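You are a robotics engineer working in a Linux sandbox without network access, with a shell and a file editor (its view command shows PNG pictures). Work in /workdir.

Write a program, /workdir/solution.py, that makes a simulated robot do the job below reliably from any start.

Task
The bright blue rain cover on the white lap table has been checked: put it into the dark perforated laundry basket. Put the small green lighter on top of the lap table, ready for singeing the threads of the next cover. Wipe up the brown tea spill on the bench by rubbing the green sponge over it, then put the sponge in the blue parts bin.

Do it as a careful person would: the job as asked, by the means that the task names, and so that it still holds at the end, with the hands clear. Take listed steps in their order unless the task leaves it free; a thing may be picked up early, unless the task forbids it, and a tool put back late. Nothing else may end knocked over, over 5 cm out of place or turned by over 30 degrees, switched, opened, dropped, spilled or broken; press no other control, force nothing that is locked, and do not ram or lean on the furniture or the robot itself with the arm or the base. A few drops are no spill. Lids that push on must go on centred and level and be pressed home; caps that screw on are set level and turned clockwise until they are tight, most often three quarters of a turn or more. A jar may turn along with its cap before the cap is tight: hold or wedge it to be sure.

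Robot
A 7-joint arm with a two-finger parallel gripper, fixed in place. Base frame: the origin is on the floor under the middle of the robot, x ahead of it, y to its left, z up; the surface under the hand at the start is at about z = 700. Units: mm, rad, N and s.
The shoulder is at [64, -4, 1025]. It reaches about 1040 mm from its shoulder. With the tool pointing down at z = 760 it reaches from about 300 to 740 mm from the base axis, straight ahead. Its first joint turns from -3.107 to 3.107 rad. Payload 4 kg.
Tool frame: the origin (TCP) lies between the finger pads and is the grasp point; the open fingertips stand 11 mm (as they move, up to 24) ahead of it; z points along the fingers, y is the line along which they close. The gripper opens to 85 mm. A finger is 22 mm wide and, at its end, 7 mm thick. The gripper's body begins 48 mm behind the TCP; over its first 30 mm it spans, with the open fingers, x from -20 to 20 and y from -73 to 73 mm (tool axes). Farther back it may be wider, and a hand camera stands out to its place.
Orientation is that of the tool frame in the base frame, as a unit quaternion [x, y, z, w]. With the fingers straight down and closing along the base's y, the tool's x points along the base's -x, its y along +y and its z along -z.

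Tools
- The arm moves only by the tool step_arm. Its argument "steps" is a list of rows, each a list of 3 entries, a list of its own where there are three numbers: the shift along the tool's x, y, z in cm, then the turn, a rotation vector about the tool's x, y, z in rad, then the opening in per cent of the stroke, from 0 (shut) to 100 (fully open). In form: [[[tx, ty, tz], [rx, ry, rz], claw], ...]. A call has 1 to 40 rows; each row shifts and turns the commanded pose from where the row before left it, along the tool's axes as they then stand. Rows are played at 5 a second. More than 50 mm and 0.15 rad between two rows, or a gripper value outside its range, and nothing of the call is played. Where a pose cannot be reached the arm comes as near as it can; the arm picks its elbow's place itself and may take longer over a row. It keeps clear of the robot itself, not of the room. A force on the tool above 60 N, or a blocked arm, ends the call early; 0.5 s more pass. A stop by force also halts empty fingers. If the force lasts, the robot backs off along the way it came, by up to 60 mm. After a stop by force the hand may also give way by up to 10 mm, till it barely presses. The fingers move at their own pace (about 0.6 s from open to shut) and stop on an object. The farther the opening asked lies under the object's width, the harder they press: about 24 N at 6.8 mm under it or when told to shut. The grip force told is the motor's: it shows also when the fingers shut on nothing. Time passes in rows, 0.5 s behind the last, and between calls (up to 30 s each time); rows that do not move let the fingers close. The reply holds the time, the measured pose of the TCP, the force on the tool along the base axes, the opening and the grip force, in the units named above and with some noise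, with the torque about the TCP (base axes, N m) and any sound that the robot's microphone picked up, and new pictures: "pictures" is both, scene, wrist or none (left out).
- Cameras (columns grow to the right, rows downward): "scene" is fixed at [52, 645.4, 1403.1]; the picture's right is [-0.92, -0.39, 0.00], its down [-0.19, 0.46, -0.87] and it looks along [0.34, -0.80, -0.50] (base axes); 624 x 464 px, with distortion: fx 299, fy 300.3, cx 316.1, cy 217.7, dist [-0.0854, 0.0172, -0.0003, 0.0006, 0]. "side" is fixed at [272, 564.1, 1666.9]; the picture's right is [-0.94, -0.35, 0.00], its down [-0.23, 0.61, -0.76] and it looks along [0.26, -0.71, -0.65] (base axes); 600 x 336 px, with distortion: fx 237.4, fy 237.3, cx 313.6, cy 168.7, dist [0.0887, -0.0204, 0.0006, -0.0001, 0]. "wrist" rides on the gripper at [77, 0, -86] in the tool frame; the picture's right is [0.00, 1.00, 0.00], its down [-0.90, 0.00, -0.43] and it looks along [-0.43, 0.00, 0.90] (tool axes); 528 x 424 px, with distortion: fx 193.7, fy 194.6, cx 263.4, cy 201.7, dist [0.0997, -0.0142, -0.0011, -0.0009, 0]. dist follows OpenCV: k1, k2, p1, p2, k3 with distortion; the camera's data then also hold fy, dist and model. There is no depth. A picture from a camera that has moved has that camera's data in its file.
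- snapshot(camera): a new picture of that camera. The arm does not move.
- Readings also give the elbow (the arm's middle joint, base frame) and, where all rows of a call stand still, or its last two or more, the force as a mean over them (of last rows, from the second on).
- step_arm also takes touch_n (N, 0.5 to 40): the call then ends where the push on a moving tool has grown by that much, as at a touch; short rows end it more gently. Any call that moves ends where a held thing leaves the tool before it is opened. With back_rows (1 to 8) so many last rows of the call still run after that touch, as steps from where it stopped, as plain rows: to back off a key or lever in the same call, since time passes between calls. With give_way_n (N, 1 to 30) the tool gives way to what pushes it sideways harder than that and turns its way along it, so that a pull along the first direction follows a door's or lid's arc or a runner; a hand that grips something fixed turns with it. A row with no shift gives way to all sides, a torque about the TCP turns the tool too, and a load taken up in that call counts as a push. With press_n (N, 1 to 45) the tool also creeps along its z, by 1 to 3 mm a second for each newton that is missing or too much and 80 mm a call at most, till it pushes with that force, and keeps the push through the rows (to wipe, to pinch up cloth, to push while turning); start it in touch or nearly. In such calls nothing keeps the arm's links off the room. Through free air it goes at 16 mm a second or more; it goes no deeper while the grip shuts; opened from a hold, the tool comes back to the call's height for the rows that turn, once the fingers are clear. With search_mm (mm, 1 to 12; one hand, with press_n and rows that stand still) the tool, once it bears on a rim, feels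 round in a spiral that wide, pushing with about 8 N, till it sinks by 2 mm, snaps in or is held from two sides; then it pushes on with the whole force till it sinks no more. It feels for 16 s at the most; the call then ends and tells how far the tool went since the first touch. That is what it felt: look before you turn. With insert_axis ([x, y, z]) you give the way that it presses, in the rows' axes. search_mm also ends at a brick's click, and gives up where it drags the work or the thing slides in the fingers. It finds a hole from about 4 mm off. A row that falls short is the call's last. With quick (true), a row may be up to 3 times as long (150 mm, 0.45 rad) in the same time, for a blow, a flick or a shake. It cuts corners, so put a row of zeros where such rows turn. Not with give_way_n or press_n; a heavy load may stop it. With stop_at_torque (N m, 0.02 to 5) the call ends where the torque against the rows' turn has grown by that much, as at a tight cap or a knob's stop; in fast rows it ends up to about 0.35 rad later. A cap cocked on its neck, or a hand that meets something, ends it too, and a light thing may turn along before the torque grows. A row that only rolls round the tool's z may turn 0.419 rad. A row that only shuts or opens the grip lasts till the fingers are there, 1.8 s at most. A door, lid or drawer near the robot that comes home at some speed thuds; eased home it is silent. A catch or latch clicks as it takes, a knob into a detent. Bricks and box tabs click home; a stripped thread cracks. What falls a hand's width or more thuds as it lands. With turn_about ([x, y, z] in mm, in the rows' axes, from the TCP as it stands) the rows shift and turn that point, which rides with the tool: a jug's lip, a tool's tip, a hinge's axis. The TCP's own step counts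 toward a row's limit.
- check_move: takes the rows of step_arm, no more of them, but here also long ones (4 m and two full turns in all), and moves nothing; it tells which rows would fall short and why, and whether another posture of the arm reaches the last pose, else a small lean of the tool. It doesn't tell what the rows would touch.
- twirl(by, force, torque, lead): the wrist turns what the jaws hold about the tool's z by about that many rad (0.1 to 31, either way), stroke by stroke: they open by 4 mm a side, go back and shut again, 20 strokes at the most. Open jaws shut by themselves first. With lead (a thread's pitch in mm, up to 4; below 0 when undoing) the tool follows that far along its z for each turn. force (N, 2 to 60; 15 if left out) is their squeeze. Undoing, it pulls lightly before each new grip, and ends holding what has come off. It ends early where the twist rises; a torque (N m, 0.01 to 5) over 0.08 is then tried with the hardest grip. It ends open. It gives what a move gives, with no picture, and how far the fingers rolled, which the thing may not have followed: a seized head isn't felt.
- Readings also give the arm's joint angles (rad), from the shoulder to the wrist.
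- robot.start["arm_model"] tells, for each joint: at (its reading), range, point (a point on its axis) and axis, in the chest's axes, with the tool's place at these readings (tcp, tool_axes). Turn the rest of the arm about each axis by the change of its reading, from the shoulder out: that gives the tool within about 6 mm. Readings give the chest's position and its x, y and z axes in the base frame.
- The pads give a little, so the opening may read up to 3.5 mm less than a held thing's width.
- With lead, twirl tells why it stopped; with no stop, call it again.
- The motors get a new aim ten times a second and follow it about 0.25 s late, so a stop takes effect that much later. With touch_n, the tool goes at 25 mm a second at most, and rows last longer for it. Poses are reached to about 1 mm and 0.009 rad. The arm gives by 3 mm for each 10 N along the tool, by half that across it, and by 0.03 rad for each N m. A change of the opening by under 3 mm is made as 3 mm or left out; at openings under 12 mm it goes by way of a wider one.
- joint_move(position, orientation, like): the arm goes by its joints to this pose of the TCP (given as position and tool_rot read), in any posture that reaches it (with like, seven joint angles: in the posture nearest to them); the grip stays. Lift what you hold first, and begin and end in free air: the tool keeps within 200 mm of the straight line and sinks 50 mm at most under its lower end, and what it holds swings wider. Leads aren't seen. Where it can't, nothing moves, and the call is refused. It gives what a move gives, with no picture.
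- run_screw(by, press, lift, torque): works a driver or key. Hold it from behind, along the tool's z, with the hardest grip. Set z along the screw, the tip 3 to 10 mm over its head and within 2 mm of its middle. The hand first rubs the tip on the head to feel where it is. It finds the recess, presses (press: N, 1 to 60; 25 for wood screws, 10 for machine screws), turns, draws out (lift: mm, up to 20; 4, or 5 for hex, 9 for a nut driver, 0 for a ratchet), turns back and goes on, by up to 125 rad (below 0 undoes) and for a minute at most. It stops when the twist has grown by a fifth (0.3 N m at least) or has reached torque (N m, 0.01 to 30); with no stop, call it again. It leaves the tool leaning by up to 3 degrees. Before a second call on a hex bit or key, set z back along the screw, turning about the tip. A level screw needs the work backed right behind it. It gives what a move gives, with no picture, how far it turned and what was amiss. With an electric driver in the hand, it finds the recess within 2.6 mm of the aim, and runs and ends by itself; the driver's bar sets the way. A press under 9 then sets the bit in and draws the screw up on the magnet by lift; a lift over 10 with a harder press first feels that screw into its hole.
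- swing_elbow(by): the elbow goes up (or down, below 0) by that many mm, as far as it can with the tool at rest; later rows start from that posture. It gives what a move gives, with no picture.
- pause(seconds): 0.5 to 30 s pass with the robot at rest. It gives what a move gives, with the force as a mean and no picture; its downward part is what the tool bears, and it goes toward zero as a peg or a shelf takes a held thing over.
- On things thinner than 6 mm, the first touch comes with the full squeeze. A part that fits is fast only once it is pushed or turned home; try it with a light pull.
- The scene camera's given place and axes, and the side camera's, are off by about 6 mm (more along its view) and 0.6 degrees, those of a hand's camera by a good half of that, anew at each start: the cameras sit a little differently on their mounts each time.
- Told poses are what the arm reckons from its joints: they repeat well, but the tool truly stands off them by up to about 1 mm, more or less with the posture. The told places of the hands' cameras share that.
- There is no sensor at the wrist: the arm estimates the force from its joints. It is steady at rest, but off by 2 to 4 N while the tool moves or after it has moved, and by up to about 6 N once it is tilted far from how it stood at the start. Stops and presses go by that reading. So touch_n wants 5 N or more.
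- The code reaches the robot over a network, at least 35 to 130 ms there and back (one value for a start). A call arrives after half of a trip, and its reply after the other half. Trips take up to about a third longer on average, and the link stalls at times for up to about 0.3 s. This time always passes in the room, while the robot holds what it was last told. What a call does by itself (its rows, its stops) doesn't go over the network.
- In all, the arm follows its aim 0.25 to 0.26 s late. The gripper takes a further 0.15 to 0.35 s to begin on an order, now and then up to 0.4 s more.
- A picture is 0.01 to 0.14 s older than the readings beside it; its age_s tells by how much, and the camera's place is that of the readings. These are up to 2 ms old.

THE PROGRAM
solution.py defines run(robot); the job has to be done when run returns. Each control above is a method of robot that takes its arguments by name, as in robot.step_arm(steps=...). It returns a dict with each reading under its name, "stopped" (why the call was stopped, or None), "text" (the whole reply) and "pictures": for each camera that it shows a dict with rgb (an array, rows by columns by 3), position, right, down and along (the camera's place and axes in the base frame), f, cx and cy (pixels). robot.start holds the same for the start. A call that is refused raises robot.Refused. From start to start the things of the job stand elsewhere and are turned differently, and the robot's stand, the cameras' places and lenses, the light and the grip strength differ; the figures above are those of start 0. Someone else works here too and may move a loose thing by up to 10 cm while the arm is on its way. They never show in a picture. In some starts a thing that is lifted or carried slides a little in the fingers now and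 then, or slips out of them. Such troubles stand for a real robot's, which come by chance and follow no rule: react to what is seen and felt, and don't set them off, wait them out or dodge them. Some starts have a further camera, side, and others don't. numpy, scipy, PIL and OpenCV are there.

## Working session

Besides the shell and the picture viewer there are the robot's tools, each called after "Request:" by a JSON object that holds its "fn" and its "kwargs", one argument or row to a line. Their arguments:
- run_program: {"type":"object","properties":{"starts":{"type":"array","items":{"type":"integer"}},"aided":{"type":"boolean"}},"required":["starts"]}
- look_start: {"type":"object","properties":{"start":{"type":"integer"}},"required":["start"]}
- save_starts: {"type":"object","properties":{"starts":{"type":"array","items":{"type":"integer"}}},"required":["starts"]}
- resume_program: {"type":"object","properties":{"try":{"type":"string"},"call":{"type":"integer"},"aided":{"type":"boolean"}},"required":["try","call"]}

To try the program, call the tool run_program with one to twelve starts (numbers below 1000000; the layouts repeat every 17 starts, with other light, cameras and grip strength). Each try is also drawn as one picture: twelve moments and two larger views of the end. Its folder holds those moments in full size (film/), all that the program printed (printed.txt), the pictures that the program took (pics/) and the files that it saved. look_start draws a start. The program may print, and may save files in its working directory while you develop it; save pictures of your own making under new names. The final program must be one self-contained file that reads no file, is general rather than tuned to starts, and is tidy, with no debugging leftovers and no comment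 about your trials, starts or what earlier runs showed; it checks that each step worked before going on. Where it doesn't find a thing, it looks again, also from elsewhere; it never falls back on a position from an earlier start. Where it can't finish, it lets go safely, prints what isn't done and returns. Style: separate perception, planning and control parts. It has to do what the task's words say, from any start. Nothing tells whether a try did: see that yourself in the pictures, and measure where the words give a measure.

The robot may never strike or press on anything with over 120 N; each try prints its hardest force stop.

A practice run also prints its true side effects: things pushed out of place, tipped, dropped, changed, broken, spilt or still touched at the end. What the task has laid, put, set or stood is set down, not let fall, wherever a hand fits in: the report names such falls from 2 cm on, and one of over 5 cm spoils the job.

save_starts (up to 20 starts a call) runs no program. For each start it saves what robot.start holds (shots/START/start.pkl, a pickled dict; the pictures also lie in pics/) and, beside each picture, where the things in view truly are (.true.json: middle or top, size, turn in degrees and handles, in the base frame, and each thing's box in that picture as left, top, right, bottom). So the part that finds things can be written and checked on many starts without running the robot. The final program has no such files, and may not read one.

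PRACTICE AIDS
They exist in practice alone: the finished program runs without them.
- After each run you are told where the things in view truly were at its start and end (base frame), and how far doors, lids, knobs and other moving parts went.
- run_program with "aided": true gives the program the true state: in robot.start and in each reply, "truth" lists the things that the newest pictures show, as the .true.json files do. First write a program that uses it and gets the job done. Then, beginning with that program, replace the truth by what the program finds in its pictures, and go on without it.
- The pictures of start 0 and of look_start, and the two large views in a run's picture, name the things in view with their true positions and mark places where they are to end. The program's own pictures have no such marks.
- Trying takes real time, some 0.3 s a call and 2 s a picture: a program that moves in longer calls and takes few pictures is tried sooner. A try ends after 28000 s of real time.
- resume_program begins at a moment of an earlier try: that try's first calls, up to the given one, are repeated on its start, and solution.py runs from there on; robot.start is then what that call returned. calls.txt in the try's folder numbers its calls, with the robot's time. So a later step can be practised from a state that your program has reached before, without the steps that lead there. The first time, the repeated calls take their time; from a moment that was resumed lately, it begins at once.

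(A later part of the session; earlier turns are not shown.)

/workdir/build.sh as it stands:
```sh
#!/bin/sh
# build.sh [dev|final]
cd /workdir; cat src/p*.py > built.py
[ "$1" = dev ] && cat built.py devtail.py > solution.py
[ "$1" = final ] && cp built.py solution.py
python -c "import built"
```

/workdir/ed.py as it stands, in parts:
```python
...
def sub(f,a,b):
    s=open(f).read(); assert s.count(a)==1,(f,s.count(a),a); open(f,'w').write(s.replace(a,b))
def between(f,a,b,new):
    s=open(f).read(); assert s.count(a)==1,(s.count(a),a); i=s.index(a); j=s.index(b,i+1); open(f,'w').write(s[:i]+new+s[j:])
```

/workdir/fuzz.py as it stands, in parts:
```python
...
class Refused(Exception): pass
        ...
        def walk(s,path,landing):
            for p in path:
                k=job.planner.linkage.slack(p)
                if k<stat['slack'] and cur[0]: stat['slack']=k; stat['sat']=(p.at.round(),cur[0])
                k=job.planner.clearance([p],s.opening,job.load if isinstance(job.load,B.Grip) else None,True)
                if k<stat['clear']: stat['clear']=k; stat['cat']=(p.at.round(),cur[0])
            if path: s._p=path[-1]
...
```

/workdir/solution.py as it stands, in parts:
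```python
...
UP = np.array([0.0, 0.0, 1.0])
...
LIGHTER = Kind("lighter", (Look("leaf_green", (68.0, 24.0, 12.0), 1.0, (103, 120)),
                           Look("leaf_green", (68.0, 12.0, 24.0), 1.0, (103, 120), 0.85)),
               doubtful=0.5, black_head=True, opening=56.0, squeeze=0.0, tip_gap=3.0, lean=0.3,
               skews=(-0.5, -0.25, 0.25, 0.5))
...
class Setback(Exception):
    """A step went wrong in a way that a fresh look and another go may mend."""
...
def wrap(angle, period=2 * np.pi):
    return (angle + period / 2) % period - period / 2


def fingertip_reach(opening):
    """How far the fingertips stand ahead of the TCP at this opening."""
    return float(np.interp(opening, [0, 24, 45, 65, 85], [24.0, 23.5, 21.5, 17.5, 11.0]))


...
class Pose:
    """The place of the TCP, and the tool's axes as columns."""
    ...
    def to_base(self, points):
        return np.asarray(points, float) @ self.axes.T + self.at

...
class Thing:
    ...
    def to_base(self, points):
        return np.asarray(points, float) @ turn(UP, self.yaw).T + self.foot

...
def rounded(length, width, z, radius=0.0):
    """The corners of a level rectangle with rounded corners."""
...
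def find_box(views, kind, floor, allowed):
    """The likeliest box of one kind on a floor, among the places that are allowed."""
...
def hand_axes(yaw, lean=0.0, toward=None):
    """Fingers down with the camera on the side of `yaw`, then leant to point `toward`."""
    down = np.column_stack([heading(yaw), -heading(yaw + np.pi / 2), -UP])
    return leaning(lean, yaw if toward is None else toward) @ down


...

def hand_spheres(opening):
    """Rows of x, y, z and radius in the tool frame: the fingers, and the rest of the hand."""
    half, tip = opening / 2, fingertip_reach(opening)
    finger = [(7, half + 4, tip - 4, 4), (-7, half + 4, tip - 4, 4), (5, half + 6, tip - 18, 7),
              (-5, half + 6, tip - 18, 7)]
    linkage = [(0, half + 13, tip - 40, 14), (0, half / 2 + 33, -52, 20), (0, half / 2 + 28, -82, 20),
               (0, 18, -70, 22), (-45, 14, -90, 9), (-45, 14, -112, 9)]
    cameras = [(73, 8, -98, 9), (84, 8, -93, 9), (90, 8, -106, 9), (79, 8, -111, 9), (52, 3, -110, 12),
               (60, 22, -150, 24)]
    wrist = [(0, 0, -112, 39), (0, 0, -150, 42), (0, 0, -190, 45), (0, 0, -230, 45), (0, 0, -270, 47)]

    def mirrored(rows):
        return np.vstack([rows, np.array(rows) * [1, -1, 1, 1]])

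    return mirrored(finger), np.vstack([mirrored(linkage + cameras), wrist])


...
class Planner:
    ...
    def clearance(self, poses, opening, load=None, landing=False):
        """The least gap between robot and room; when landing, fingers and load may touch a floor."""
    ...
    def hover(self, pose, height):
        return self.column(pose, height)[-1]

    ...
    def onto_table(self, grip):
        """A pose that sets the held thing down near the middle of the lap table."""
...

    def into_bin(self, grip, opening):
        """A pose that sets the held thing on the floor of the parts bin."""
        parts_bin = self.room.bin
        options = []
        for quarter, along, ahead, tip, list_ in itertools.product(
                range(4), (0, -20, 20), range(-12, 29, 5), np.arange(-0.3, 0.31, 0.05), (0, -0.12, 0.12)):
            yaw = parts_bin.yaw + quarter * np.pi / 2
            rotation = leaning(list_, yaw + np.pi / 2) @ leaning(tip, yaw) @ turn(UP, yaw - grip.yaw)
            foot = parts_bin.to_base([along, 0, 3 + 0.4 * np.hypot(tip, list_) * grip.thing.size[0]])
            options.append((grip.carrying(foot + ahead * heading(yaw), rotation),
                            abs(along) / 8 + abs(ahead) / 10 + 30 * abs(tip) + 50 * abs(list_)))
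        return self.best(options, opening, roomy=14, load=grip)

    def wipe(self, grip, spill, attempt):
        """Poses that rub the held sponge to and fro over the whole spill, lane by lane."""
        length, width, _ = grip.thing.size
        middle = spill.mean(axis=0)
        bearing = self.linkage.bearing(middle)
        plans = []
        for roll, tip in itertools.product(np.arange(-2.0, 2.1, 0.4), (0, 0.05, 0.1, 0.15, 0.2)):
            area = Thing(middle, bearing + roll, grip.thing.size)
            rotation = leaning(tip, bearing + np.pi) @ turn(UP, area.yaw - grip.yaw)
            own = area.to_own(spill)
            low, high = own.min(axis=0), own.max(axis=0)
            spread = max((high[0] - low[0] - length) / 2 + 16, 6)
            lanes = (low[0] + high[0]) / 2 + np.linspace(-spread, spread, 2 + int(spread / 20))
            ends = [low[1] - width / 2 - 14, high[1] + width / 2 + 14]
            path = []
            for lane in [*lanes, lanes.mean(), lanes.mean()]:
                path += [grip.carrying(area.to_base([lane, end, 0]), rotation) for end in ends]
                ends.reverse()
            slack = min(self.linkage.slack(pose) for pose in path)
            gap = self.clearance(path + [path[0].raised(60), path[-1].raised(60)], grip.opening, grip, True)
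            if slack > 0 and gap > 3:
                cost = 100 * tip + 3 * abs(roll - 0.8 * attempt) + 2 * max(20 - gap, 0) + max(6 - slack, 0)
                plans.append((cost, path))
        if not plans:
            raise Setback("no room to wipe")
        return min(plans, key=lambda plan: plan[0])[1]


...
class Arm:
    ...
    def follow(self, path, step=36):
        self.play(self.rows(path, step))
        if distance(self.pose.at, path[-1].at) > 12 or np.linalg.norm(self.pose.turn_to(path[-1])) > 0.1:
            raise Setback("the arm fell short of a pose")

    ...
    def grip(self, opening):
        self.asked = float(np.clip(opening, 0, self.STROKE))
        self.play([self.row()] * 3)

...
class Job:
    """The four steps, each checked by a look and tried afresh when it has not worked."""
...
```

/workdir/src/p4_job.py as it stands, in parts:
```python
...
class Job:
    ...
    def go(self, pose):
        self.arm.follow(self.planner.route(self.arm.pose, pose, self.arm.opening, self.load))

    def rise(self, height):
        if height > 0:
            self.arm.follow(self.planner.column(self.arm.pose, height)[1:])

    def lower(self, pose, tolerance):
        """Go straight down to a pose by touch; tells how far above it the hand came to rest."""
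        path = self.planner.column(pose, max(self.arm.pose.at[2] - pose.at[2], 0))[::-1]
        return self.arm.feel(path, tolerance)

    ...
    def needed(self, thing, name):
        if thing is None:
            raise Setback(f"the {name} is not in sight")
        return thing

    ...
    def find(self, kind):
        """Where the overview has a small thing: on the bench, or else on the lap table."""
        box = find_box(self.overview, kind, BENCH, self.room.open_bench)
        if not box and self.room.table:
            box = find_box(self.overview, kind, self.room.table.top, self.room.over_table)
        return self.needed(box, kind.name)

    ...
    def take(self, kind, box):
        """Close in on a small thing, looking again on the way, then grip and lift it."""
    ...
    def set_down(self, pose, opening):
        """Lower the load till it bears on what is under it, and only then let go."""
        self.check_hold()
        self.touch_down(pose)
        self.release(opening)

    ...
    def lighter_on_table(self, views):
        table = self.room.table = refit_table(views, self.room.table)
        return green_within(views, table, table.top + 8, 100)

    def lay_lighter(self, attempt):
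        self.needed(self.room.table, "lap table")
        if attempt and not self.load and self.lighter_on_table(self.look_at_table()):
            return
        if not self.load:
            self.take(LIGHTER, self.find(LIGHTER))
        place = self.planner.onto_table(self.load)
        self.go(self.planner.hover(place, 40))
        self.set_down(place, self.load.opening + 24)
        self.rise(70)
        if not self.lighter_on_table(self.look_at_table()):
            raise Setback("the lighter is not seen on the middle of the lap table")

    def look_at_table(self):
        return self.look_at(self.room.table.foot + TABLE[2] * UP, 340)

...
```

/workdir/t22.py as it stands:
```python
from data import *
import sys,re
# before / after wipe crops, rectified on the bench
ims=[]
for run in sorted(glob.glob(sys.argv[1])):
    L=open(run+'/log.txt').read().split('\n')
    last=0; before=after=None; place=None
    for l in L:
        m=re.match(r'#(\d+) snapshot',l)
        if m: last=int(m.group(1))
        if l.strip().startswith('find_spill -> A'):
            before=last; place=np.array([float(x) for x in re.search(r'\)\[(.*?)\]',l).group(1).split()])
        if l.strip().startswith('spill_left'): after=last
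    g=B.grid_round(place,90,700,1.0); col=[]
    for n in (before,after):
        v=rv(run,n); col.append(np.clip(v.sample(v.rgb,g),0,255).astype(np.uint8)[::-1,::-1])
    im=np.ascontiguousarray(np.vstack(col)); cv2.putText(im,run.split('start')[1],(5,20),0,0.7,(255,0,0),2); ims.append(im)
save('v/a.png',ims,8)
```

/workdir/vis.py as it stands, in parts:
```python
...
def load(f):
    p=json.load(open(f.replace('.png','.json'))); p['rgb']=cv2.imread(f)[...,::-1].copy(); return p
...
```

```bash
cd /workdir && cat ed.py && cp -r src bak/src_018 && python - <<'E'
from ed import *
sub(p2,'''    def into_bin(self, grip, opening):''','''    def nudge(self, box):
        """The two ends of a stroke with shut fingers that tips a box from its narrow side onto its broad one."""
        bearing = self.linkage.bearing(box.foot)
        strokes = []
        for yaw, lean, side in itertools.product((box.yaw, box.yaw + np.pi), np.arange(0, 0.61, 0.05), (1, -1)):
            axes = hand_axes(yaw, lean, bearing)
            tips = box.to_base([[0, side * offset, 0.7 * box.size[2]] for offset in (-32, 10)])
            stroke = [Pose(tip - fingertip_reach(0) * axes[:, 2], axes) for tip in tips]
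            if min(map(self.linkage.slack, stroke)) > 3 and self.clearance(stroke, 0, landing=True) > 10:
                strokes.append((10 * lean + abs(wrap(yaw - bearing)), stroke))
        return cheapest(strokes, "no room to tip the lighter over")

    def into_bin(self, grip, opening):''')
sub(p2,'''        if not plans:
            raise Setback("no room to wipe")
        return min(plans, key=lambda plan: plan[0])[1]
''','''        return cheapest(plans, "no room to wipe")
''')
sub(p2,'''def hand_spheres(opening):''','''def cheapest(plans, complaint):
    """The best of (cost, plan) pairs."""
    if not plans:
        raise Setback(complaint)
    return min(plans, key=lambda entry: entry[0])[1]


def hand_spheres(opening):''')
between(p4,'''    def lay_lighter(self, attempt):''','''    def look_at_table(self):''','''    def lighter_on_edge(self, views):
        """The lighter, if it stands on its narrow side on the lap table."""
        box = find_box(views, LIGHTER, self.room.table.top, self.room.over_table)
        return box if box and box.size[2] > box.size[1] else None

    def carry_lighter(self):
        if not self.load:
            self.take(LIGHTER, self.find(LIGHTER))
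        place = self.planner.onto_table(self.load)
        self.go(self.planner.hover(place, 40))
        self.set_down(place, self.load.opening + 24)
        self.rise(70)

    def tip_flat(self, box):
        start, end = self.planner.nudge(box)
        self.arm.grip(0)
        self.go(self.planner.hover(start, 35))
        if self.lower(start, 3) > 4:
            raise Setback("something is in the way down")
        self.arm.follow([end], 7)
        self.rise(70)

    def lay_lighter(self, attempt):
        self.needed(self.room.table, "lap table")
        views = self.look_at_table() if attempt and not self.load else None
        if not views or not self.lighter_on_table(views):
            self.carry_lighter()
            views = self.look_at_table()
        standing = self.lighter_on_edge(views)
        if standing:
            self.tip_flat(standing)
            views = self.look_at_table()
        if not self.lighter_on_table(views) or (standing and self.lighter_on_edge(views)):
            raise Setback("the lighter is not seen lying flat on the middle of the lap table")

''')
E
grep -n "look_at_table(self)" -A3 src/p4_job.py; ./build.sh dev; cat resume_tail.py >> solution.py
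```

```text
import glob
p0,p1,p2,p3,p4=sorted(glob.glob('/workdir/src/p*.py'))
def sub(f,a,b):
    s=open(f).read(); assert s.count(a)==1,(f,s.count(a),a); open(f,'w').write(s.replace(a,b))
def between(f,a,b,new):
    s=open(f).read(); assert s.count(a)==1,(s.count(a),a); i=s.index(a); j=s.index(b,i+1); open(f,'w').write(s[:i]+new+s[j:])
342:    def look_at_table(self):
343-        return self.look_at(self.room.table.foot + TABLE[2] * UP, 340)
344-
345-    def take_sponge(self):
```

Request:
{"fn": "resume_program", "kwargs": {
  "try": "018_start82",
  "call": 65,
  "aided": true
}}

```text
start 82: the program ran to its end; ended at 364 s after 140 calls; force stops 0; side effects: lighter tipped; picture: runs/023_start82/film.png
truly, at the start (base frame, mm): bright blue rain cover middle [844.0, 183.0, 960.0], its own corners (two of the hem, then the upper outer ends) [[759.0, 269.0, 967.0], [753.0, 132.0, 959.0], [904.0, 30.0, 971.0], [949.0, 297.0, 959.0]], the middle of its top edge [933.0, 167.0, 953.0], 90% lying open; laundry basket middle [770.0, -515.0, 874.0], turned -90.0 degrees; thread lighter middle [324.0, 89.0, 706.0], turned 161.0 degrees; lap table top top [780.0, 80.0, 950.0], turned -90.0 degrees; scouring sponge middle [330.0, -230.0, 713.0]; parts bin middle [311.0, -425.0, 762.0], turned 112.0 degrees
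truly, at the end (base frame, mm): bright blue rain cover middle [715.0, -499.0, 776.0], its own corners (two of the hem, then the upper outer ends) [[691.0, -466.0, 737.0], [643.0, -483.0, 805.0], [721.0, -488.0, 744.0], [814.0, -492.0, 743.0]], the middle of its top edge [759.0, -572.0, 781.0], 40% lying open; laundry basket middle [770.0, -515.0, 874.0], turned -90.0 degrees; thread lighter middle [787.0, 168.0, 956.0], turned 10.0 degrees; lap table top top [780.0, 80.0, 950.0], turned -90.0 degrees; scouring sponge middle [318.0, -438.0, 717.0]; parts bin middle [311.0, -425.0, 762.0], turned 112.0 degrees; bottle cap middle [508.0, -308.0, 891.0], turned 110.0 degrees
truly, parts that move: left folding leg turns from 0 (shut) to 96 (open) degrees: -0 at the start, -0 to -0 on the way, 0 at the end; right folding leg turns from 0 (shut) to 96 (open) degrees: -0 at the start, -0 to -0 on the way, -0 at the end
Could not put the lighter on the lap table at try 1: the lighter is not seen lying flat on the middle of the lap table
Could not put the lighter on the lap table at try 2: the lighter is not seen lying flat on the middle of the lap table
The job is done.
```

```bash
cd /workdir && grep -v "snapshot" runs/023_start82/log.txt | cut -c1-150 | sed -n '38,140p' | grep -v joint_move
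```

```text
#34 step_arm 8 {} t181.7 [791.7, 66.1, 1026.1] F[-0.3, -1.4, 0.3] w0.0/32.0 q[ 0.12  0.98  0.19  0.38 -0.19  1.53  0.07] 
#35 step_arm 2 {'touch_n': 6.0} t183.8 [802.5, 67.5, 989.4] F[1.0, 0.5, 0.3] w0.0/31.9 q[ 0.12  1.02  0.19  0.42 -0.18  1.47  0.07] 
#36 step_arm 6 {} t185.5 [798.3, 109.5, 990.2] F[1.1, -2.4, 0.9] w0.0/31.7 q[ 0.18  1.02  0.2   0.4  -0.17  1.48  0.  ] 
#37 step_arm 3 {} t186.7 [766.8, 104.5, 1059.0] F[1.3, -0.1, -1.1] w0.0/32.5 q[ 0.18  0.91  0.19  0.42 -0.16  1.57  0.01] 
#38 step_arm 6 {} t188.7 [685.8, 135.3, 1182.0] F[1.4, -0.5, 0.9] w0.0/31.5 q[ 0.28  0.66  0.2   0.52 -0.12  1.66 -0.04] 
#40 step_arm 4 {} t190.2 [699.4, 37.9, 1182.3] F[1.5, -1.1, -1.5] w0.0/32.2 q[ 0.09  0.66  0.18  0.52 -0.16  1.67  0.12] 
  refit_table -> T([802.8 100.1 700. ] yaw 91 w400.0 m0.90) (0.1s)
  MARGIN green_within 594.00
  green_within -> True (0.0s)
  find_box -> T([805.1 128.2 950. ] yaw 8 w12.0 m0.60) (0.9s)
PRINT Could not put the lighter on the lap table at try 1: the lighter is not seen lying flat on the middle of the lap table
#42 step_arm 2 {} t192.3 [689.0, 36.8, 1212.6] F[1.9, 0.4, 0.1] w0.0/32.4 q[ 0.08  0.68  0.18  0.38 -0.16  1.79  0.11] 
#44 step_arm 3 {} t198.7 [299.6, 310.4, 1179.6] F[1.0, -0.1, -2.2] w85.3/0.1 q[ 0.98  0.13 -0.03  1.3   0.13  1.63 -1.  ] ['mean force: [1.07, 0.0, -2
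  find_table -> T([813.1 100.8 700. ] yaw 90 w400.0 m0.89) (0.2s)
  find_basket -> T([ 773.3 -520.6  700. ] yaw 0 w422.0 m0.95) (0.2s)
  find_bin -> T([ 313.1 -425.4  700. ] yaw 22 w150.0 m0.97) (0.4s)
  find_bottle -> T([ 510.7 -309.9  700. ] yaw 0 w66.0 m1.00) (0.1s)
  find_spill -> A(244, 3)[333. -46. 700.] (0.1s)
#58 step_arm 12 {} t223.1 [695.9, 135.4, 1180.8] F[0.9, -1.0, 1.0] w85.3/0.1 q[ 0.21  0.7  -0.04  0.45  0.05  1.69 -0.09] 
#60 step_arm 4 {} t224.6 [710.1, 38.3, 1182.7] F[1.3, -0.7, -1.7] w85.3/0.1 q[ 0.03  0.73 -0.06  0.38  0.01  1.74  0.07] 
  refit_table -> T([813.1 100.8 700. ] yaw 90 w400.0 m0.89) (0.1s)
  MARGIN green_within 549.00
  green_within -> True (0.0s)
  find_box -> T([804.3 127.3 950. ] yaw 8 w12.0 m0.59) (0.9s)
#62 step_arm 3 {} t227.8 [710.2, 38.0, 1181.7] F[2.1, -0.5, 0.1] w0.0/29.7 q[ 0.04  0.72 -0.05  0.41  0.02  1.72  0.07] ['mean force: [1.64, -0.32, -0
#63 step_arm 8 {} t230.0 [800.9, 94.4, 1025.1] F[-0.1, -1.1, 2.4] w0.0/29.8 q[ 0.11  0.97 -0.04  0.41  0.02  1.46  0.01] 
#64 step_arm 2 {'touch_n': 6.0} t231.9 [801.8, 94.6, 989.1] F[1.6, 0.4, 0.1] w0.0/29.5 q[ 0.11  0.96 -0.04  0.56  0.02  1.33  0.01] 
#65 step_arm 6 {} t233.7 [796.2, 135.6, 989.6] F[-0.1, -0.5, -1.7] w0.0/29.8 q[ 0.17  0.95 -0.04  0.57  0.03  1.31 -0.05] 
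#66 step_arm 3 {} t234.9 [782.1, 133.5, 1059.6] F[0.4, -0.3, -0.6] w0.0/30.2 q[ 0.18  0.93 -0.03  0.39  0.03  1.52 -0.05] 
#67 step_arm 6 {} t236.8 [696.5, 136.4, 1181.8] F[0.6, -1.1, 0.1] w0.0/29.6 q[ 0.22  0.72 -0.02  0.4   0.04  1.72 -0.09] 
#69 step_arm 4 {} t238.2 [710.2, 38.6, 1181.7] F[0.5, -1.1, -0.4] w0.0/30.2 q[ 0.03  0.71 -0.05  0.42  0.    1.71  0.08] 
  refit_table -> T([813.1 100.8 700. ] yaw 90 w400.0 m0.89) (0.1s)
  MARGIN green_within 612.00
  green_within -> True (0.0s)
  find_box -> T([801.4 148.3 950. ] yaw 9 w12.0 m0.66) (1.0s)
PRINT Could not put the lighter on the lap table at try 2: the lighter is not seen lying flat on the middle of the lap table
#71 step_arm 2 {} t240.5 [689.2, 36.7, 1211.7] F[0.8, -2.2, -0.3] w0.0/29.6 q[ 0.03  0.69 -0.04  0.36  0.01  1.79  0.08] 
#73 step_arm 3 {} t246.8 [299.6, 420.2, 1179.9] F[-0.9, -0.1, 0.4] w84.8/0.1 q[ 1.16  0.38  0.03  0.96  0.13  1.73 -1.1 ] ['mean force: [-0.67, 0.18, 
  find_table -> T([802.1  99.7 700. ] yaw 91 w400.0 m0.88) (0.2s)
  find_basket -> T([ 774.2 -520.7  700. ] yaw 180 w422.0 m0.97) (0.3s)
  find_bin -> T([ 314.7 -425.   700. ] yaw 23 w150.0 m0.97) (0.5s)
  find_bottle -> T([ 511.5 -309.7  700. ] yaw 0 w66.0 m1.00) (0.1s)
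  find_spill -> A(246, 3)[334. -46. 700.] (0.1s)
#87 step_arm 8 {} t269.9 [686.0, 135.8, 1181.6] F[1.1, -0.2, 0.4] w84.8/0.1 q[ 0.2   0.66 -0.06  0.51  0.06  1.67 -0.09] 
#89 step_arm 4 {} t271.4 [698.1, 37.0, 1181.7] F[1.5, -0.5, -0.2] w84.8/0.0 q[ 0.02  0.66 -0.07  0.52  0.02  1.66  0.07] 
  refit_table -> T([802.1  99.7 700. ] yaw 91 w400.0 m0.88) (0.1s)
  MARGIN green_within 639.00
  green_within -> True (0.0s)
  find_box -> T([801.8 148.4 950. ] yaw 8 w12.0 m0.69) (0.9s)
#91 step_arm 3 {} t274.9 [698.4, 36.5, 1181.2] F[2.2, 0.9, 0.7] w0.0/28.3 q[ 0.02  0.66 -0.07  0.52  0.03  1.67  0.06] ['mean force: [1.41, 0.51, 0.65
#92 step_arm 8 {} t277.9 [799.3, 115.3, 1026.1] F[0.9, -0.7, -0.2] w0.0/28.9 q[ 0.14  0.97 -0.05  0.41  0.04  1.46 -0.02] 
#93 step_arm 2 {'touch_n': 6.0} t280.6 [798.8, 115.6, 988.2] F[0.4, -2.2, 0.8] w0.0/28.6 q[ 0.13  0.95 -0.06  0.58  0.04  1.31 -0.02] 
#94 step_arm 6 {} t282.4 [794.1, 156.1, 990.3] F[1.2, -0.9, 1.3] w0.0/29.1 q[ 0.2   0.96 -0.05  0.54  0.04  1.34 -0.08] 
#95 step_arm 3 {} t283.6 [777.5, 152.8, 1059.4] F[1.6, -0.3, -2.0] w0.0/28.9 q[ 0.2   0.94 -0.04  0.37  0.04  1.54 -0.08] 
#96 step_arm 7 {} t285.8 [685.6, 135.9, 1182.6] F[-0.7, -1.2, -1.1] w0.0/28.6 q[ 0.21  0.67 -0.04  0.5   0.05  1.68 -0.1 ] 
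#98 step_arm 4 {} t287.4 [698.8, 36.4, 1182.4] F[0.8, -0.5, -0.5] w0.0/28.4 q[ 0.03  0.66 -0.05  0.52  0.01  1.66  0.07] 
  refit_table -> T([802.1  99.7 700. ] yaw 91 w400.0 m0.88) (0.1s)
  MARGIN green_within 1440.00
  green_within -> True (0.0s)
  find_box -> T([797.9 169.2 950. ] yaw 10 w24.0 m0.84) (0.1s)
  find_box -> T([ 332.2 -230.8  700. ] yaw 27 w47.0 m0.96) (0.3s)
#100 step_arm 20 {} t292.6 [335.0, -342.0, 1069.9] F[0.9, 0.2, 0.5] w0.0/28.6 q[-0.66  0.24  0.3   1.52 -0.07  1.29 -0.06] 
#102 step_arm 5 {} t294.3 [232.2, -402.9, 1070.0] F[2.1, -0.3, -0.4] w0.0/28.8 q[-0.88  0.24  0.39  1.52 -0.12  1.3   0.25] 
  find_bin -> T([ 313.5 -426.6  700. ] yaw 23 w150.0 m0.98) (0.5s)
  find_bottle -> T([ 510.2 -310.3  700. ] yaw 0 w66.0 m1.00) (0.0s)
#104 step_arm 3 {} t297.0 [232.9, -402.8, 1069.9] F[1.7, -0.8, -0.4] w71.2/0.2 q[-0.88  0.24  0.39  1.53 -0.11  1.29  0.24] ['mean force: [1.63, -0.78
  grasp -> P([ 332.2 -230.8  732.1] z[-0. -0. -1.] x[ 0.89  0.46 -0.  ]) (0.2s)
#105 step_arm 11 {} t300.1 [332.1, -230.7, 872.7] F[2.4, -0.7, -0.1] w71.2/0.1 q[-0.71  0.36 -0.01  2.06  0.    0.72  1.18] 
  find_box -> T([ 333.3 -230.6  700. ] yaw 27 w47.0 m0.96) (0.0s)
  grasp -> P([ 333.3 -230.6  732.1] z[-0. -0. -1.] x[ 0.89  0.46 -0.  ]) (0.2s)
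#107 step_arm 4 {} t301.9 [333.6, -230.1, 786.9] F[-0.1, 0.5, -1.0] w71.2/0.1 q[-0.71  0.56 -0.01  2.14  0.    0.45  1.18] 
  find_box -> T([ 334.6 -229.8  700. ] yaw 28 w47.0 m0.96) (0.0s)
  grasp -> P([ 334.6 -229.8  732.1] z[-0. -0. -1.] x[ 0.88  0.47 -0.  ]) (0.2s)
#109 step_arm 1 {} t303.0 [334.3, -229.7, 772.6] F[-0.5, -0.4, 1.1] w71.2/0.1 q[-0.71  0.6  -0.01  2.15  0.01  0.4   1.18] 
#110 step_arm 4 {'touch_n': 6.0} t305.2 [334.7, -230.1, 733.1] F[1.1, -1.2, 0.4] w71.2/0.0 q[-0.71  0.7  -0.01  2.16  0.02  0.27  1.18] 
  MARGIN box_is_there 1.00
  box_is_there -> True (0.0s)
#112 step_arm 3 {} t307.1 [335.1, -230.1, 734.6] F[1.3, -0.6, 2.8] w27.6/6.4 q[-0.71  0.7  -0.01  2.16  0.02  0.28  1.18] ['mean force: [1.17, -0.89, 
#113 step_arm 2 {} t308.0 [335.5, -229.9, 778.6] F[0.5, -0.1, 0.0] w27.3/4.9 q[-0.71  0.58 -0.02  2.15  0.02  0.41  1.17] 
#114 step_arm 10 {} t310.7 [257.2, -82.6, 897.2] F[2.1, 1.5, -0.2] w27.3/4.6 q[-0.23  0.06  0.16  2.38  0.    0.76  0.23] 
#116 step_arm 5 {} t312.4 [275.3, 16.1, 897.3] F[0.7, 0.4, 0.4] w27.3/5.0 q[ 0.03  0.07 -0.03  2.37 -0.01  0.76 -0.22] 
  find_spill -> A(267, 3)[334. -47. 700.] (0.0s)
  wipe -> [8: P([ 311.8 -110.2  734.6] z[ 0. -0. -1.] x[ 0.99 -0.17  0.  ]) .. P([ 322.  -112.   734.6] z[ 0. -0. -1.] x[ 0.99 -0.17  0.  ])] (0.2s)
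#118 step_arm 10 {} t315.4 [311.9, -110.5, 759.5] F[0.5, 0.1, -0.4] w27.3/4.7 q[-0.39  0.57  0.04  2.42 -0.17  0.15  0.42] 
#119 step_arm 2 {'touch_n': 6.0} t317.5 [311.5, -109.6, 734.6] F[1.3, 1.3, 4.4] w27.6/5.8 q[-0.41  0.66  0.01  2.44 -0.17  0.04  0.42] ["stopped in ro
#120 step_arm 40 {'press_n': 5.5974781060576495} t326.1 [337.7, -29.6, 730.9] F[2.2, 4.0, 6.0] w27.6/6.7 q[-0.1   0.67  0.02  2.42 -0.3   0.05  0.24] 
#121 step_arm 7 {'press_n': 5.5974781060576495} t328.0 [322.5, -110.5, 731.3] F[1.8, 2.6, 4.5] w27.6/6.6 q[-0.4   0.67  0.01  2.4  -0.16  0.07  0.39] 
#122 step_arm 2 {} t329.0 [322.5, -111.9, 759.8] F[1.3, -0.6, 0.4] w27.3/5.0 q[-0.38  0.57  0.04  2.39 -0.15  0.18  0.38] 
#123 step_arm 4 {} t330.4 [254.8, -83.0, 837.9] F[1.2, 1.1, 0.2] w27.3/5.3 q[-0.25  0.23  0.17  2.49 -0.06  0.47  0.29] 
```

```bash
cd /workdir && python - <<'E'
from ed import *
between(p2,'''    def nudge(self, box):''','''    def into_bin(self, grip, opening):''','''    def nudge(self, box):
        """The ends of a rising stroke with shut fingers that tips a box off its narrow side."""
        bearing = self.linkage.bearing(box.foot)
        corners = rounded(22, 14, fingertip_reach(0))
        strokes = []
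        for yaw, lean, side in itertools.product((box.yaw, box.yaw + np.pi), np.arange(0, 0.61, 0.05), (1, -1)):
            axes = hand_axes(yaw, lean, bearing)
            lowest = corners.mean(axis=0) @ axes.T * [1, 1, 0] + (corners @ axes[2]).min() * UP
            tips = box.to_base([[0, -30 * side, box.size[2] - 10], [0, 10 * side, box.size[2] + 2]])
            stroke = [Pose(tip - lowest, axes) for tip in tips]
            if min(map(self.linkage.slack, stroke)) > 3 and self.clearance(stroke, 0, landing=True) > 10:
                strokes.append((10 * lean + abs(wrap(yaw - bearing)), stroke))
        return cheapest(strokes, "no room to tip the lighter over")

''')
E
./build.sh dev; cat resume_tail.py >> solution.py; cat >> solution.py <<'E'
Job.wipe_spill = Job.bin_sponge = lambda s, a: None
E
```

```text
(no output)
```

Request:
{"fn": "resume_program", "kwargs": {
  "try": "018_start82",
  "call": 65,
  "aided": true
}}

```text
start 82: the program ran to its end; ended at 195 s after 42 calls; force stops 0; side effects: lighter tipped; picture: runs/024_start82/film.png
truly, at the start (base frame, mm): bright blue rain cover middle [844.0, 183.0, 960.0], its own corners (two of the hem, then the upper outer ends) [[759.0, 269.0, 967.0], [753.0, 132.0, 959.0], [904.0, 30.0, 971.0], [949.0, 297.0, 959.0]], the middle of its top edge [933.0, 167.0, 953.0], 90% lying open; laundry basket middle [770.0, -515.0, 874.0], turned -90.0 degrees; thread lighter middle [324.0, 89.0, 706.0], turned 161.0 degrees; lap table top top [780.0, 80.0, 950.0], turned -90.0 degrees; scouring sponge middle [330.0, -230.0, 713.0]; parts bin middle [311.0, -425.0, 762.0], turned 112.0 degrees
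truly, at the end (base frame, mm): bright blue rain cover middle [715.0, -499.0, 776.0], its own corners (two of the hem, then the upper outer ends) [[691.0, -466.0, 737.0], [643.0, -483.0, 805.0], [721.0, -488.0, 744.0], [814.0, -492.0, 743.0]], the middle of its top edge [759.0, -572.0, 781.0], 40% lying open; laundry basket middle [770.0, -515.0, 874.0], turned -90.0 degrees; thread lighter middle [791.0, 122.0, 956.0], turned 6.0 degrees; lap table top top [780.0, 80.0, 950.0], turned -90.0 degrees; scouring sponge middle [330.0, -230.0, 713.0]; parts bin middle [311.0, -425.0, 762.0], turned 112.0 degrees; bottle cap middle [508.0, -308.0, 891.0], turned 110.0 degrees
truly, parts that move: right folding leg turns from 0 (shut) to 96 (open) degrees: -0 at the start, -0 to -0 on the way, -0 at the end; left folding leg turns from 0 (shut) to 96 (open) degrees: -0 at the start, -0 to -0 on the way, -0 at the end
The job is done.
```

```bash
cd /workdir && python t22.py 'runs/018_start*'; grep -v "snapshot" runs/018_start77/log.txt | cut -c1-130 | grep -v joint_move | sed -n '28,75p'; echo; grep -A8 "onto_table" runs/018_start86/log.txt | cut -c1-200; grep -B14 "onto_table" runs/018_start86/log.txt | grep -E "grasp|find_box|table"
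```

```text
#32 step_arm 10 {} t69.8 [676.6, -273.0, 1124.1] F[0.7, -1.3, -1.1] w60.4/0.1 q[-0.42  0.8   0.    0.42 -0.    1.67  0.  ] 
#33 step_arm 4 {} t71.3 [611.8, -308.3, 1181.2] F[0.6, -0.2, -0.2] w60.4/0.1 q[-0.56  0.57 -0.07  0.7   0.    1.53  0.09] 
#35 step_arm 5 {} t73.1 [660.9, -199.9, 1181.6] F[0.9, -1.7, -1.3] w60.4/0.1 q[-0.32  0.58 -0.04  0.69  0.07  1.54 -0.12] 
  locate_cover -> [ 753.66 -332.53  792.33] (0.0s)
  cover_on_rim -> False (0.0s)
  find_box -> T([274.6 267.7 700. ] yaw 10 w24.0 m0.74) (0.8s)
#37 step_arm 3 {} t75.6 [660.7, -199.4, 1182.1] F[0.4, -0.5, -0.6] w56.4/0.1 q[-0.32  0.57 -0.04  0.7   0.07  1.52 -0.12] ['mean f
  grasp -> P([270.  266.8 728.9] z[ 0.29  0.05 -0.96] x[0.94 0.17 0.3 ]) (0.4s)
#38 step_arm 26 {} t81.8 [270.5, 268.6, 871.6] F[0.0, 0.5, -0.6] w56.4/0.1 q[ 0.93  0.27 -0.23  2.3   0.68  0.5  -1.56] 
  find_box -> T([275.2 267.6 700. ] yaw 10 w24.0 m0.85) (0.0s)
  grasp -> P([270.6 266.7 728.9] z[ 0.29  0.05 -0.96] x[0.94 0.17 0.3 ]) (0.3s)
#40 step_arm 4 {} t83.8 [270.5, 266.7, 783.4] F[-0.2, -1.0, -1.7] w56.4/0.1 q[ 1.34  0.54  0.3   2.42  1.39  0.09 -2.3 ] 
  find_box -> T([275.8 267.7 700. ] yaw 10 w24.0 m0.86) (0.0s)
  grasp -> P([271.2 266.9 728.9] z[ 0.29  0.05 -0.96] x[0.94 0.17 0.3 ]) (0.4s)
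#42 step_arm 2 {} t85.5 [271.5, 266.7, 756.5] F[1.3, -0.6, 0.3] w56.4/0.0 q[ 1.63  0.73  0.71  2.43  1.27 -0.23 -2.21] 
#43 step_arm 2 {'touch_n': 6.0} t87.2 [271.7, 267.6, 729.2] F[0.3, -1.1, 0.2] w56.4/0.1 q[ 1.69  0.88  0.8   2.44  1.09 -0.37 -2.0
  MARGIN box_is_there 0.00
  box_is_there -> False (0.0s)
#45 step_arm 2 {} t89.4 [271.2, 267.2, 779.4] F[0.3, -0.8, 0.2] w56.4/0.1 q[ 1.42  0.57  0.39  2.41  1.2   0.04 -2.12] 
  grasp -> P([271.2 266.9 728.9] z[ 0.29  0.05 -0.96] x[0.94 0.17 0.3 ]) (0.4s)
#46 step_arm 1 {} t90.7 [271.1, 266.8, 783.5] F[1.1, 0.2, -0.9] w56.4/0.0 q[ 1.37  0.55  0.33  2.41  1.19  0.08 -2.11] 
  find_box -> None (0.0s)
#48 step_arm 8 {} t93.4 [197.6, 250.5, 929.2] F[0.2, 0.0, -0.3] w56.4/0.0 q[-0.07  0.22 -1.3   2.22  0.34  0.78 -0.55] 
#50 step_arm 4 {} t94.9 [275.9, 190.0, 928.8] F[-0.1, -0.5, -0.2] w56.4/0.1 q[-0.47  0.29 -1.37  2.22  0.39  0.8  -0.25] 
  find_box -> T([250.4 191.  700. ] yaw 7 w24.0 m0.81) (0.1s)
  grasp -> P([250.4 191.  726.7] z[-0. -0. -1.] x[ 0.99  0.12 -0.  ]) (0.4s)
#52 step_arm 9 {} t98.0 [250.6, 191.5, 866.7] F[0.0, 0.4, 0.2] w56.4/0.0 q[ 0.09  0.34 -0.86  2.3   0.43  0.66 -1.14] 
  find_box -> T([251.4 189.3 700. ] yaw 7 w24.0 m0.85) (0.0s)
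  grasp -> P([251.4 189.3 726.7] z[-0. -0. -1.] x[ 0.99  0.12 -0.  ]) (0.3s)
#54 step_arm 4 {} t99.9 [250.4, 188.7, 780.6] F[0.9, 0.3, 1.0] w56.4/0.1 q[ 0.41  0.55 -0.48  2.41  0.81  0.34 -1.49] 
  find_box -> T([250.8 189.3 700. ] yaw 7 w24.0 m0.84) (0.0s)
  grasp -> P([250.8 189.3 726.7] z[-0. -0. -1.] x[ 0.99  0.12 -0.  ]) (0.3s)
#56 step_arm 1 {} t101.2 [250.5, 189.7, 753.8] F[-0.8, -0.7, -0.3] w56.4/0.1 q[ 0.57  0.61 -0.28  2.44  0.95  0.19 -1.62] 
#57 step_arm 2 {'touch_n': 6.0} t102.9 [251.7, 188.7, 727.1] F[0.2, -0.7, 0.0] w56.4/0.0 q[ 0.77  0.68 -0.    2.45  1.03  0.   -1.
  MARGIN box_is_there 1.00
  box_is_there -> True (0.0s)
#59 step_arm 3 {} t104.9 [252.1, 189.2, 727.5] F[-1.7, -0.9, -0.7] w24.0/43.0 q[ 0.77  0.68 -0.01  2.45  1.03  0.01 -1.68] ['mean 
#60 step_arm 2 {} t105.8 [251.5, 189.6, 773.0] F[-0.7, -0.8, -0.8] w24.0/43.1 q[ 0.46  0.56 -0.42  2.42  0.86  0.3  -1.54] 
  onto_table -> P([725.  237.3 980.5] z[ 0.1   0.04 -0.99] x[0.94 0.33 0.11]) (0.2s)
#61 step_arm 26 {} t111.9 [708.7, 231.5, 1019.1] F[0.3, 0.5, -0.4] w24.0/42.8 q[ 0.23  1.04 -0.76  0.35  0.68  1.73 -0.13] 
#62 step_arm 4 {'touch_n': 6.0} t114.4 [721.0, 235.5, 985.2] F[-0.3, 0.0, 2.0] w24.0/42.5 q[ 0.23  1.08 -0.75  0.37  0.67  1.67 -0
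#63 step_arm 3 {} t116.2 [721.7, 234.9, 985.5] F[0.2, -0.1, 0.2] w47.6/0.0 q[ 0.23  1.08 -0.75  0.37  0.67  1.67 -0.14] ['mean for
#64 step_arm 3 {} t117.5 [690.5, 224.0, 1055.1] F[1.2, -0.6, 0.1] w47.6/0.1 q[ 0.21  0.96 -0.75  0.41  0.64  1.75 -0.15] 
#65 step_arm 5 {} t119.2 [695.9, 206.2, 1170.3] F[1.4, -0.3, -0.9] w47.6/0.1 q[ 0.06  0.73 -0.84  0.61  0.62  1.55 -0.13] 
#67 step_arm 4 {} t120.8 [658.5, 298.1, 1169.9] F[1.1, -1.8, -0.7] w47.6/0.1 q[ 0.24  0.71 -0.79  0.64  0.64  1.53 -0.3 ] 
  refit_table -> T([799.2 300.5 700. ] yaw 92 w400.0 m0.84) (0.1s)
  MARGIN green_within 1242.00
  green_within -> True (0.0s)

  onto_table -> P([771.  226.8 984.6] z[ 0.24  0.08 -0.97] x[0.92 0.29 0.25]) (0.2s)
#47 step_arm 29 {} t99.7 [760.2, 223.3, 1023.7] F[-1.0, 1.5, -0.2] w24.2/43.7 q[ 0.25  0.99 -0.34  0.39  0.3   1.52 -0.07] 
#48 step_arm 4 {'touch_n': 6.0} t102.1 [770.1, 227.2, 994.7] F[-1.1, 0.6, 0.6] w24.2/43.4 q[ 0.25  1.03 -0.33  0.4   0.3   1.48 -0.07] ["stopped in row 4: the force on the tool changed by as much as w
#49 step_arm 2 {'touch_n': 6.0} t103.2 [770.0, 227.2, 994.7] F[-2.3, 0.6, -0.4] w24.2/43.3 q[ 0.25  1.03 -0.33  0.4   0.3   1.47 -0.07] ["stopped in row 2: the force on the tool changed by as much as 
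#50 step_arm 3 {} t104.8 [770.9, 227.5, 994.8] F[-1.6, 0.6, -0.6] w48.8/0.0 q[ 0.25  1.03 -0.33  0.39  0.3   1.48 -0.07] ['mean force: [-1.68, 0.67, -0.62]']
#51 step_arm 3 {} t106.0 [741.2, 217.5, 1064.0] F[-0.8, 0.1, -0.5] w48.8/0.0 q[ 0.25  0.93 -0.32  0.38  0.29  1.59 -0.07] 
#52 step_arm 4 {} t107.8 [742.2, 244.5, 1162.8] F[-0.5, 0.5, 0.8] w48.8/0.1 q[ 0.26  0.82 -0.35  0.35  0.27  1.54  0.02] 
#53 snapshot
#54 step_arm 5 {} t109.5 [701.0, 335.1, 1163.2] F[-0.6, 0.5, 0.6] w48.8/0.1 q[ 0.43  0.8  -0.31  0.4   0.3   1.51 -0.14] 
  find_box -> T([245.7 187.5 700. ] yaw 103 w24.0 m0.88) (0.1s)
  grasp -> P([245.7 187.5 726.7] z[ 0. -0. -1.] x[-0.22  0.98 -0.  ]) (0.4s)
  find_box -> T([245.8 188.  700. ] yaw 102 w24.0 m0.87) (0.0s)
  grasp -> P([245.8 188.  726.7] z[ 0. -0. -1.] x[-0.21  0.98 -0.  ]) (0.3s)
  onto_table -> P([771.  226.8 984.6] z[ 0.24  0.08 -0.97] x[0.92 0.29 0.25]) (0.2s)
```

View /workdir/v/a.png

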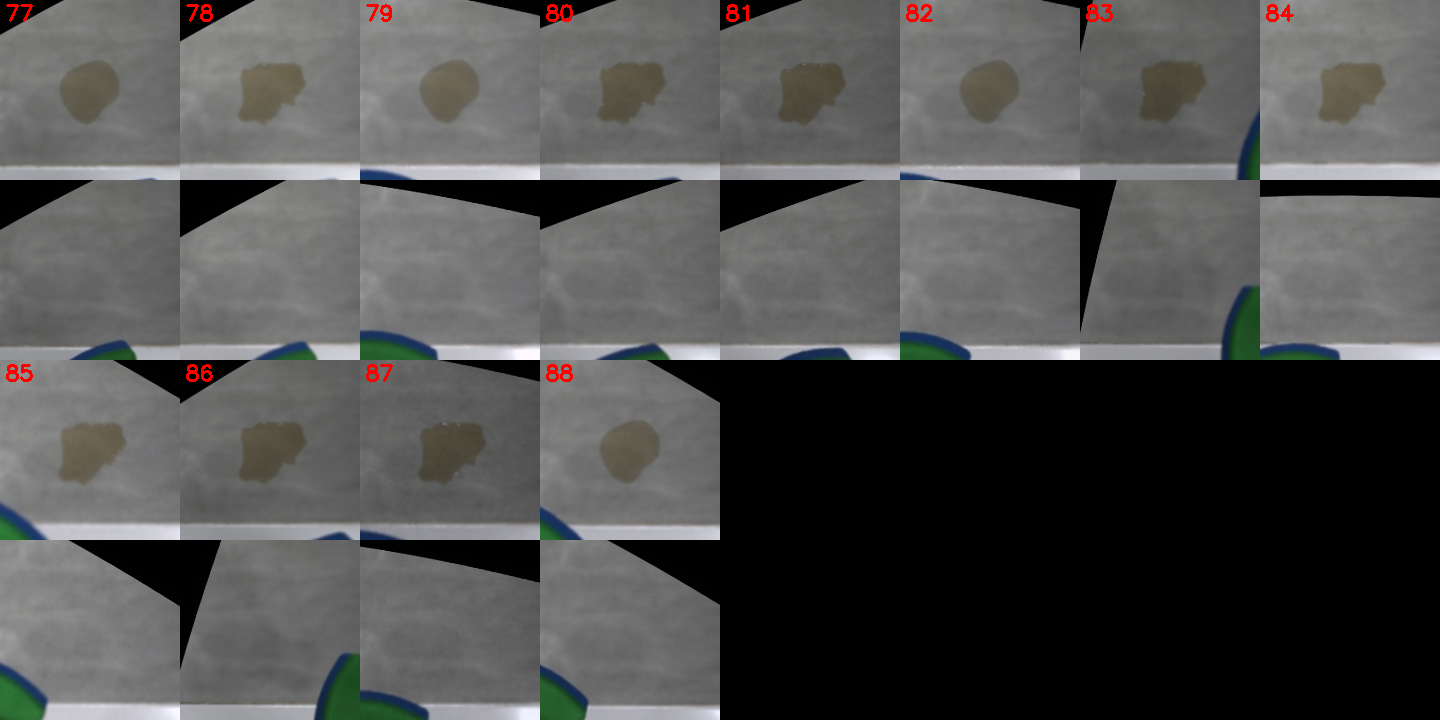

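```bash
cd /workdir && ./build.sh dev; awk 'length>116 {print FILENAME": "FNR": "length}' src/*.py; python -m pyflakes built.py 2>&1 | head; python - <<'E'
import ast,re
s=open('/workdir/built.py').read(); t=ast.parse(s)
names=[]
for n in ast.walk(t):
    if isinstance(n,(ast.FunctionDef,ast.ClassDef)): names.append(n.name)
    if isinstance(n,ast.Assign):
        for x in n.targets:
            if isinstance(x,ast.Name) and x.id.isupper(): names.append(x.id)
    if isinstance(n,(ast.Import,ast.ImportFrom)): names+= [a.asname or a.name for a in n.names]
for n in set(names):
    if len(re.findall(r'\b'+n+r'\b',s))<2: print('unused',n)
for n in ast.walk(t):
    if isinstance(n,ast.FunctionDef):
        used={x.id for x in ast.walk(n) if isinstance(x,ast.Name) and isinstance(x.ctx,ast.Load)}
        for a in n.args.args:
            if a.arg not in used and a.arg!='self': print('arg',n.name,a.arg)
        for x in ast.walk(n):
            if isinstance(x,ast.Name) and isinstance(x.ctx,ast.Store) and x.id not in used and x.id!='_': print('var',n.name,x.id)
E
cat fuzz.py | head -120
```

```text
src/p4_job.py: 192: 117
python3.13: No module named pyflakes
"""kinematic fuzz of Job + Planner with perception stubbed"""
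import sys,pickle,time,builtins,traceback,collections
import numpy as np, built as B
from data import surveys
np.set_printoptions(precision=2,suppress=True)
S=surveys(); starts=[d['start'] for d in S.values()]
keep={k:getattr(B,k) for k in dir(B)}
class Refused(Exception): pass
def trial(seed,wild):
    r=np.random.default_rng(seed); s=list(S)[seed%17]; d=S[s]; T=d['T']
    sh=np.array(T['scouring sponge']['centre'])-[330,-330,713]
    def mv(p=0.25):
        if wild and r.random()<p: return r.uniform(30,100)*B.heading(r.uniform(0,6.3))
        return np.zeros(3)
    th=lambda n,size,dy=0: B.Thing(np.array([*T[n]['centre'][:2],700.])+[*r.normal(0,3,2),0],np.radians(T[n].get('yaw',28.7)+dy+r.normal(0,1)),size)
    room=B.Room(B.Thing(np.array([800,0,700.])+sh,np.pi/2,B.TABLE),th('laundry basket',B.BASKET,90),th('parts bin',B.BIN,-90),B.Thing(np.array([508,-408,700.])+sh,0,B.BOTTLE))
    L=th('thread lighter',B.LIGHTER.looks[0].size); Sp=th('scouring sponge',B.SPONGE.looks[0].size)
    def free(t,others,gap):
        pts=t.to_base(B.level_grid((-.5,.51),(-.5,.51),0,0.1).reshape(-1,3)*t.size)
        return pts[:,0].min()>sh[0]+120 and all(o.inset(pts).max()<-gap for o in others)
    def shove(t,others,turn,gap=15):
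        for _ in range(20):
            m=mv(); n=B.replace(t,foot=t.foot+m,yaw=t.yaw+(r.uniform(-turn,turn) if m.any() else 0))
            if not m.any() or free(n,others,gap): return n
        return t
    room.basket=shove(room.basket,[room.table,room.bottle],0.2,0)
    room.bin=shove(room.bin,[room.basket,room.bottle,Sp],0.3)
    Sp=shove(Sp,[room.bin,room.bottle,L],0.5); L=shove(L,[room.bin,room.bottle,Sp,room.table],3)
    if wild==2:
        a=r.uniform(0,1); L=B.replace(L,foot=np.array([r.uniform(480,690)+sh[0],L.foot[1]*0.3+0.7*sh[1]+r.normal(0,30),700]),yaw=r.normal(0.2,1.0))
    c=np.array([846,97,965.])+sh+mv(); g=B.grid_round(c,220,965,4).reshape(-1,3); dd=95-np.linalg.norm((g-c)*[1,r.uniform(0.45,0.8),1],axis=1)
    cloth=B.Cloth(g[dd>0],dd[dd>0])
    c=np.array([329,-147,700.])+sh; g=B.grid_round(c,36,700,3).reshape(-1,3); spill=g[np.linalg.norm(g-c,axis=1)<33]
    log=[]; stat=dict(slack=99,clear=99,tip=0)
    class Arm(keep['Arm']):
        def __init__(s,robot): s._p=B.pose_of(robot.start); s.asked=85.; s.held=0
        pose=property(lambda s:s._p); opening=property(lambda s:max(s.asked,s.held)); push=0.; squeezing=True; twisted=False
        def walk(s,path,landing):
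            for p in path:
                k=job.planner.linkage.slack(p)
                if k<stat['slack'] and cur[0]: stat['slack']=k; stat['sat']=(p.at.round(),cur[0])
                k=job.planner.clearance([p],s.opening,job.load if isinstance(job.load,B.Grip) else None,True)
                if k<stat['clear']: stat['clear']=k; stat['cat']=(p.at.round(),cur[0])
            if path: s._p=path[-1]
        def follow(s,path,step=0): s.walk(path,False)
        def feel(s,path,tol):
            if tol==22: s.walk([p for p in path[:-1] if p.at[2]>path[-1].at[2]+12]+[path[-1].raised(12)],True); return 12.
            s.walk(path,True); return 0.
        def rub(s,path,f): s.walk(path,True)
        def grip(s,o): s.asked=o; s.held=24 if cur[0]=='lay_lighter' else 0
        def reposture(s,p,a): s._p=p
    B.Arm=Arm; cur=['']
    class R: start=d['start']; Refused=Refused
    job=B.Job(R); 
    class V:
        def remount(s,e): pass
    job.look=lambda: V()
    for n in 'stow_cover lay_lighter wipe_spill bin_sponge'.split():
        def w(f,n):
            def g(a): cur[0]=n; return f(a)
            return g
        setattr(job,n,w(getattr(job,n),n))
    B.mount_error=lambda v:0; B.find_table=lambda v:room.table; B.find_basket=lambda v,*a:room.basket; B.find_bin=lambda v,*a:room.bin; B.find_bottle=lambda v,a:room.bottle
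    B.refit_table=lambda v,t:t; B.find_cloth=lambda *a:cloth; B.cloth_is_there=B.box_is_there=B.green_within=lambda *a:True
    B.locate_cover=lambda *a:np.zeros(3); B.cover_on_rim=B.bin_has_moved=lambda *a:False
    B.find_box=lambda v,k,*a:L if k is B.LIGHTER else Sp; B.find_spill=lambda *a:spill; B.spill_left=lambda *a:([],1)
    B.print=lambda m:log.append(m)
    ot=job.planner.onto_table
    def o2(g):
        p=ot(g); stat['tip']=np.arccos(np.clip((p.axes@g.pose.axes.T)[2,2],-1,1)); return p
    job.planner.onto_table=o2
    t=time.time(); job.run()
    bad=len(log)>1 or stat['slack']<-3 or stat['clear']<5
    if bad: print(seed,'lay',s%17,[m[10:] for m in log[:-1][:1]],len(log),*([round(stat['slack']),*stat['sat']] if stat['slack']<-3 else []),*([round(stat['clear']),*stat['cat']] if stat['clear']<5 else []),'L',L.foot[:2].round(),'S',Sp.foot[:2].round(),'bin',room.bin.foot[:2].round(),round(np.degrees(room.bin.yaw)),'bask',room.basket.foot[:2].round())
    return bad,stat['tip'],stat['clear'],time.time()-t
a,b,wild=map(int,sys.argv[1:4])
res=np.array([trial(k,wild) for k in range(a,b)]); print('bad',res[:,0].sum(),'of',len(res),'tips',np.sort(res[:,1])[-6:],'clear',np.sort(res[:,2])[:6],'t',res[:,3].max())
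```

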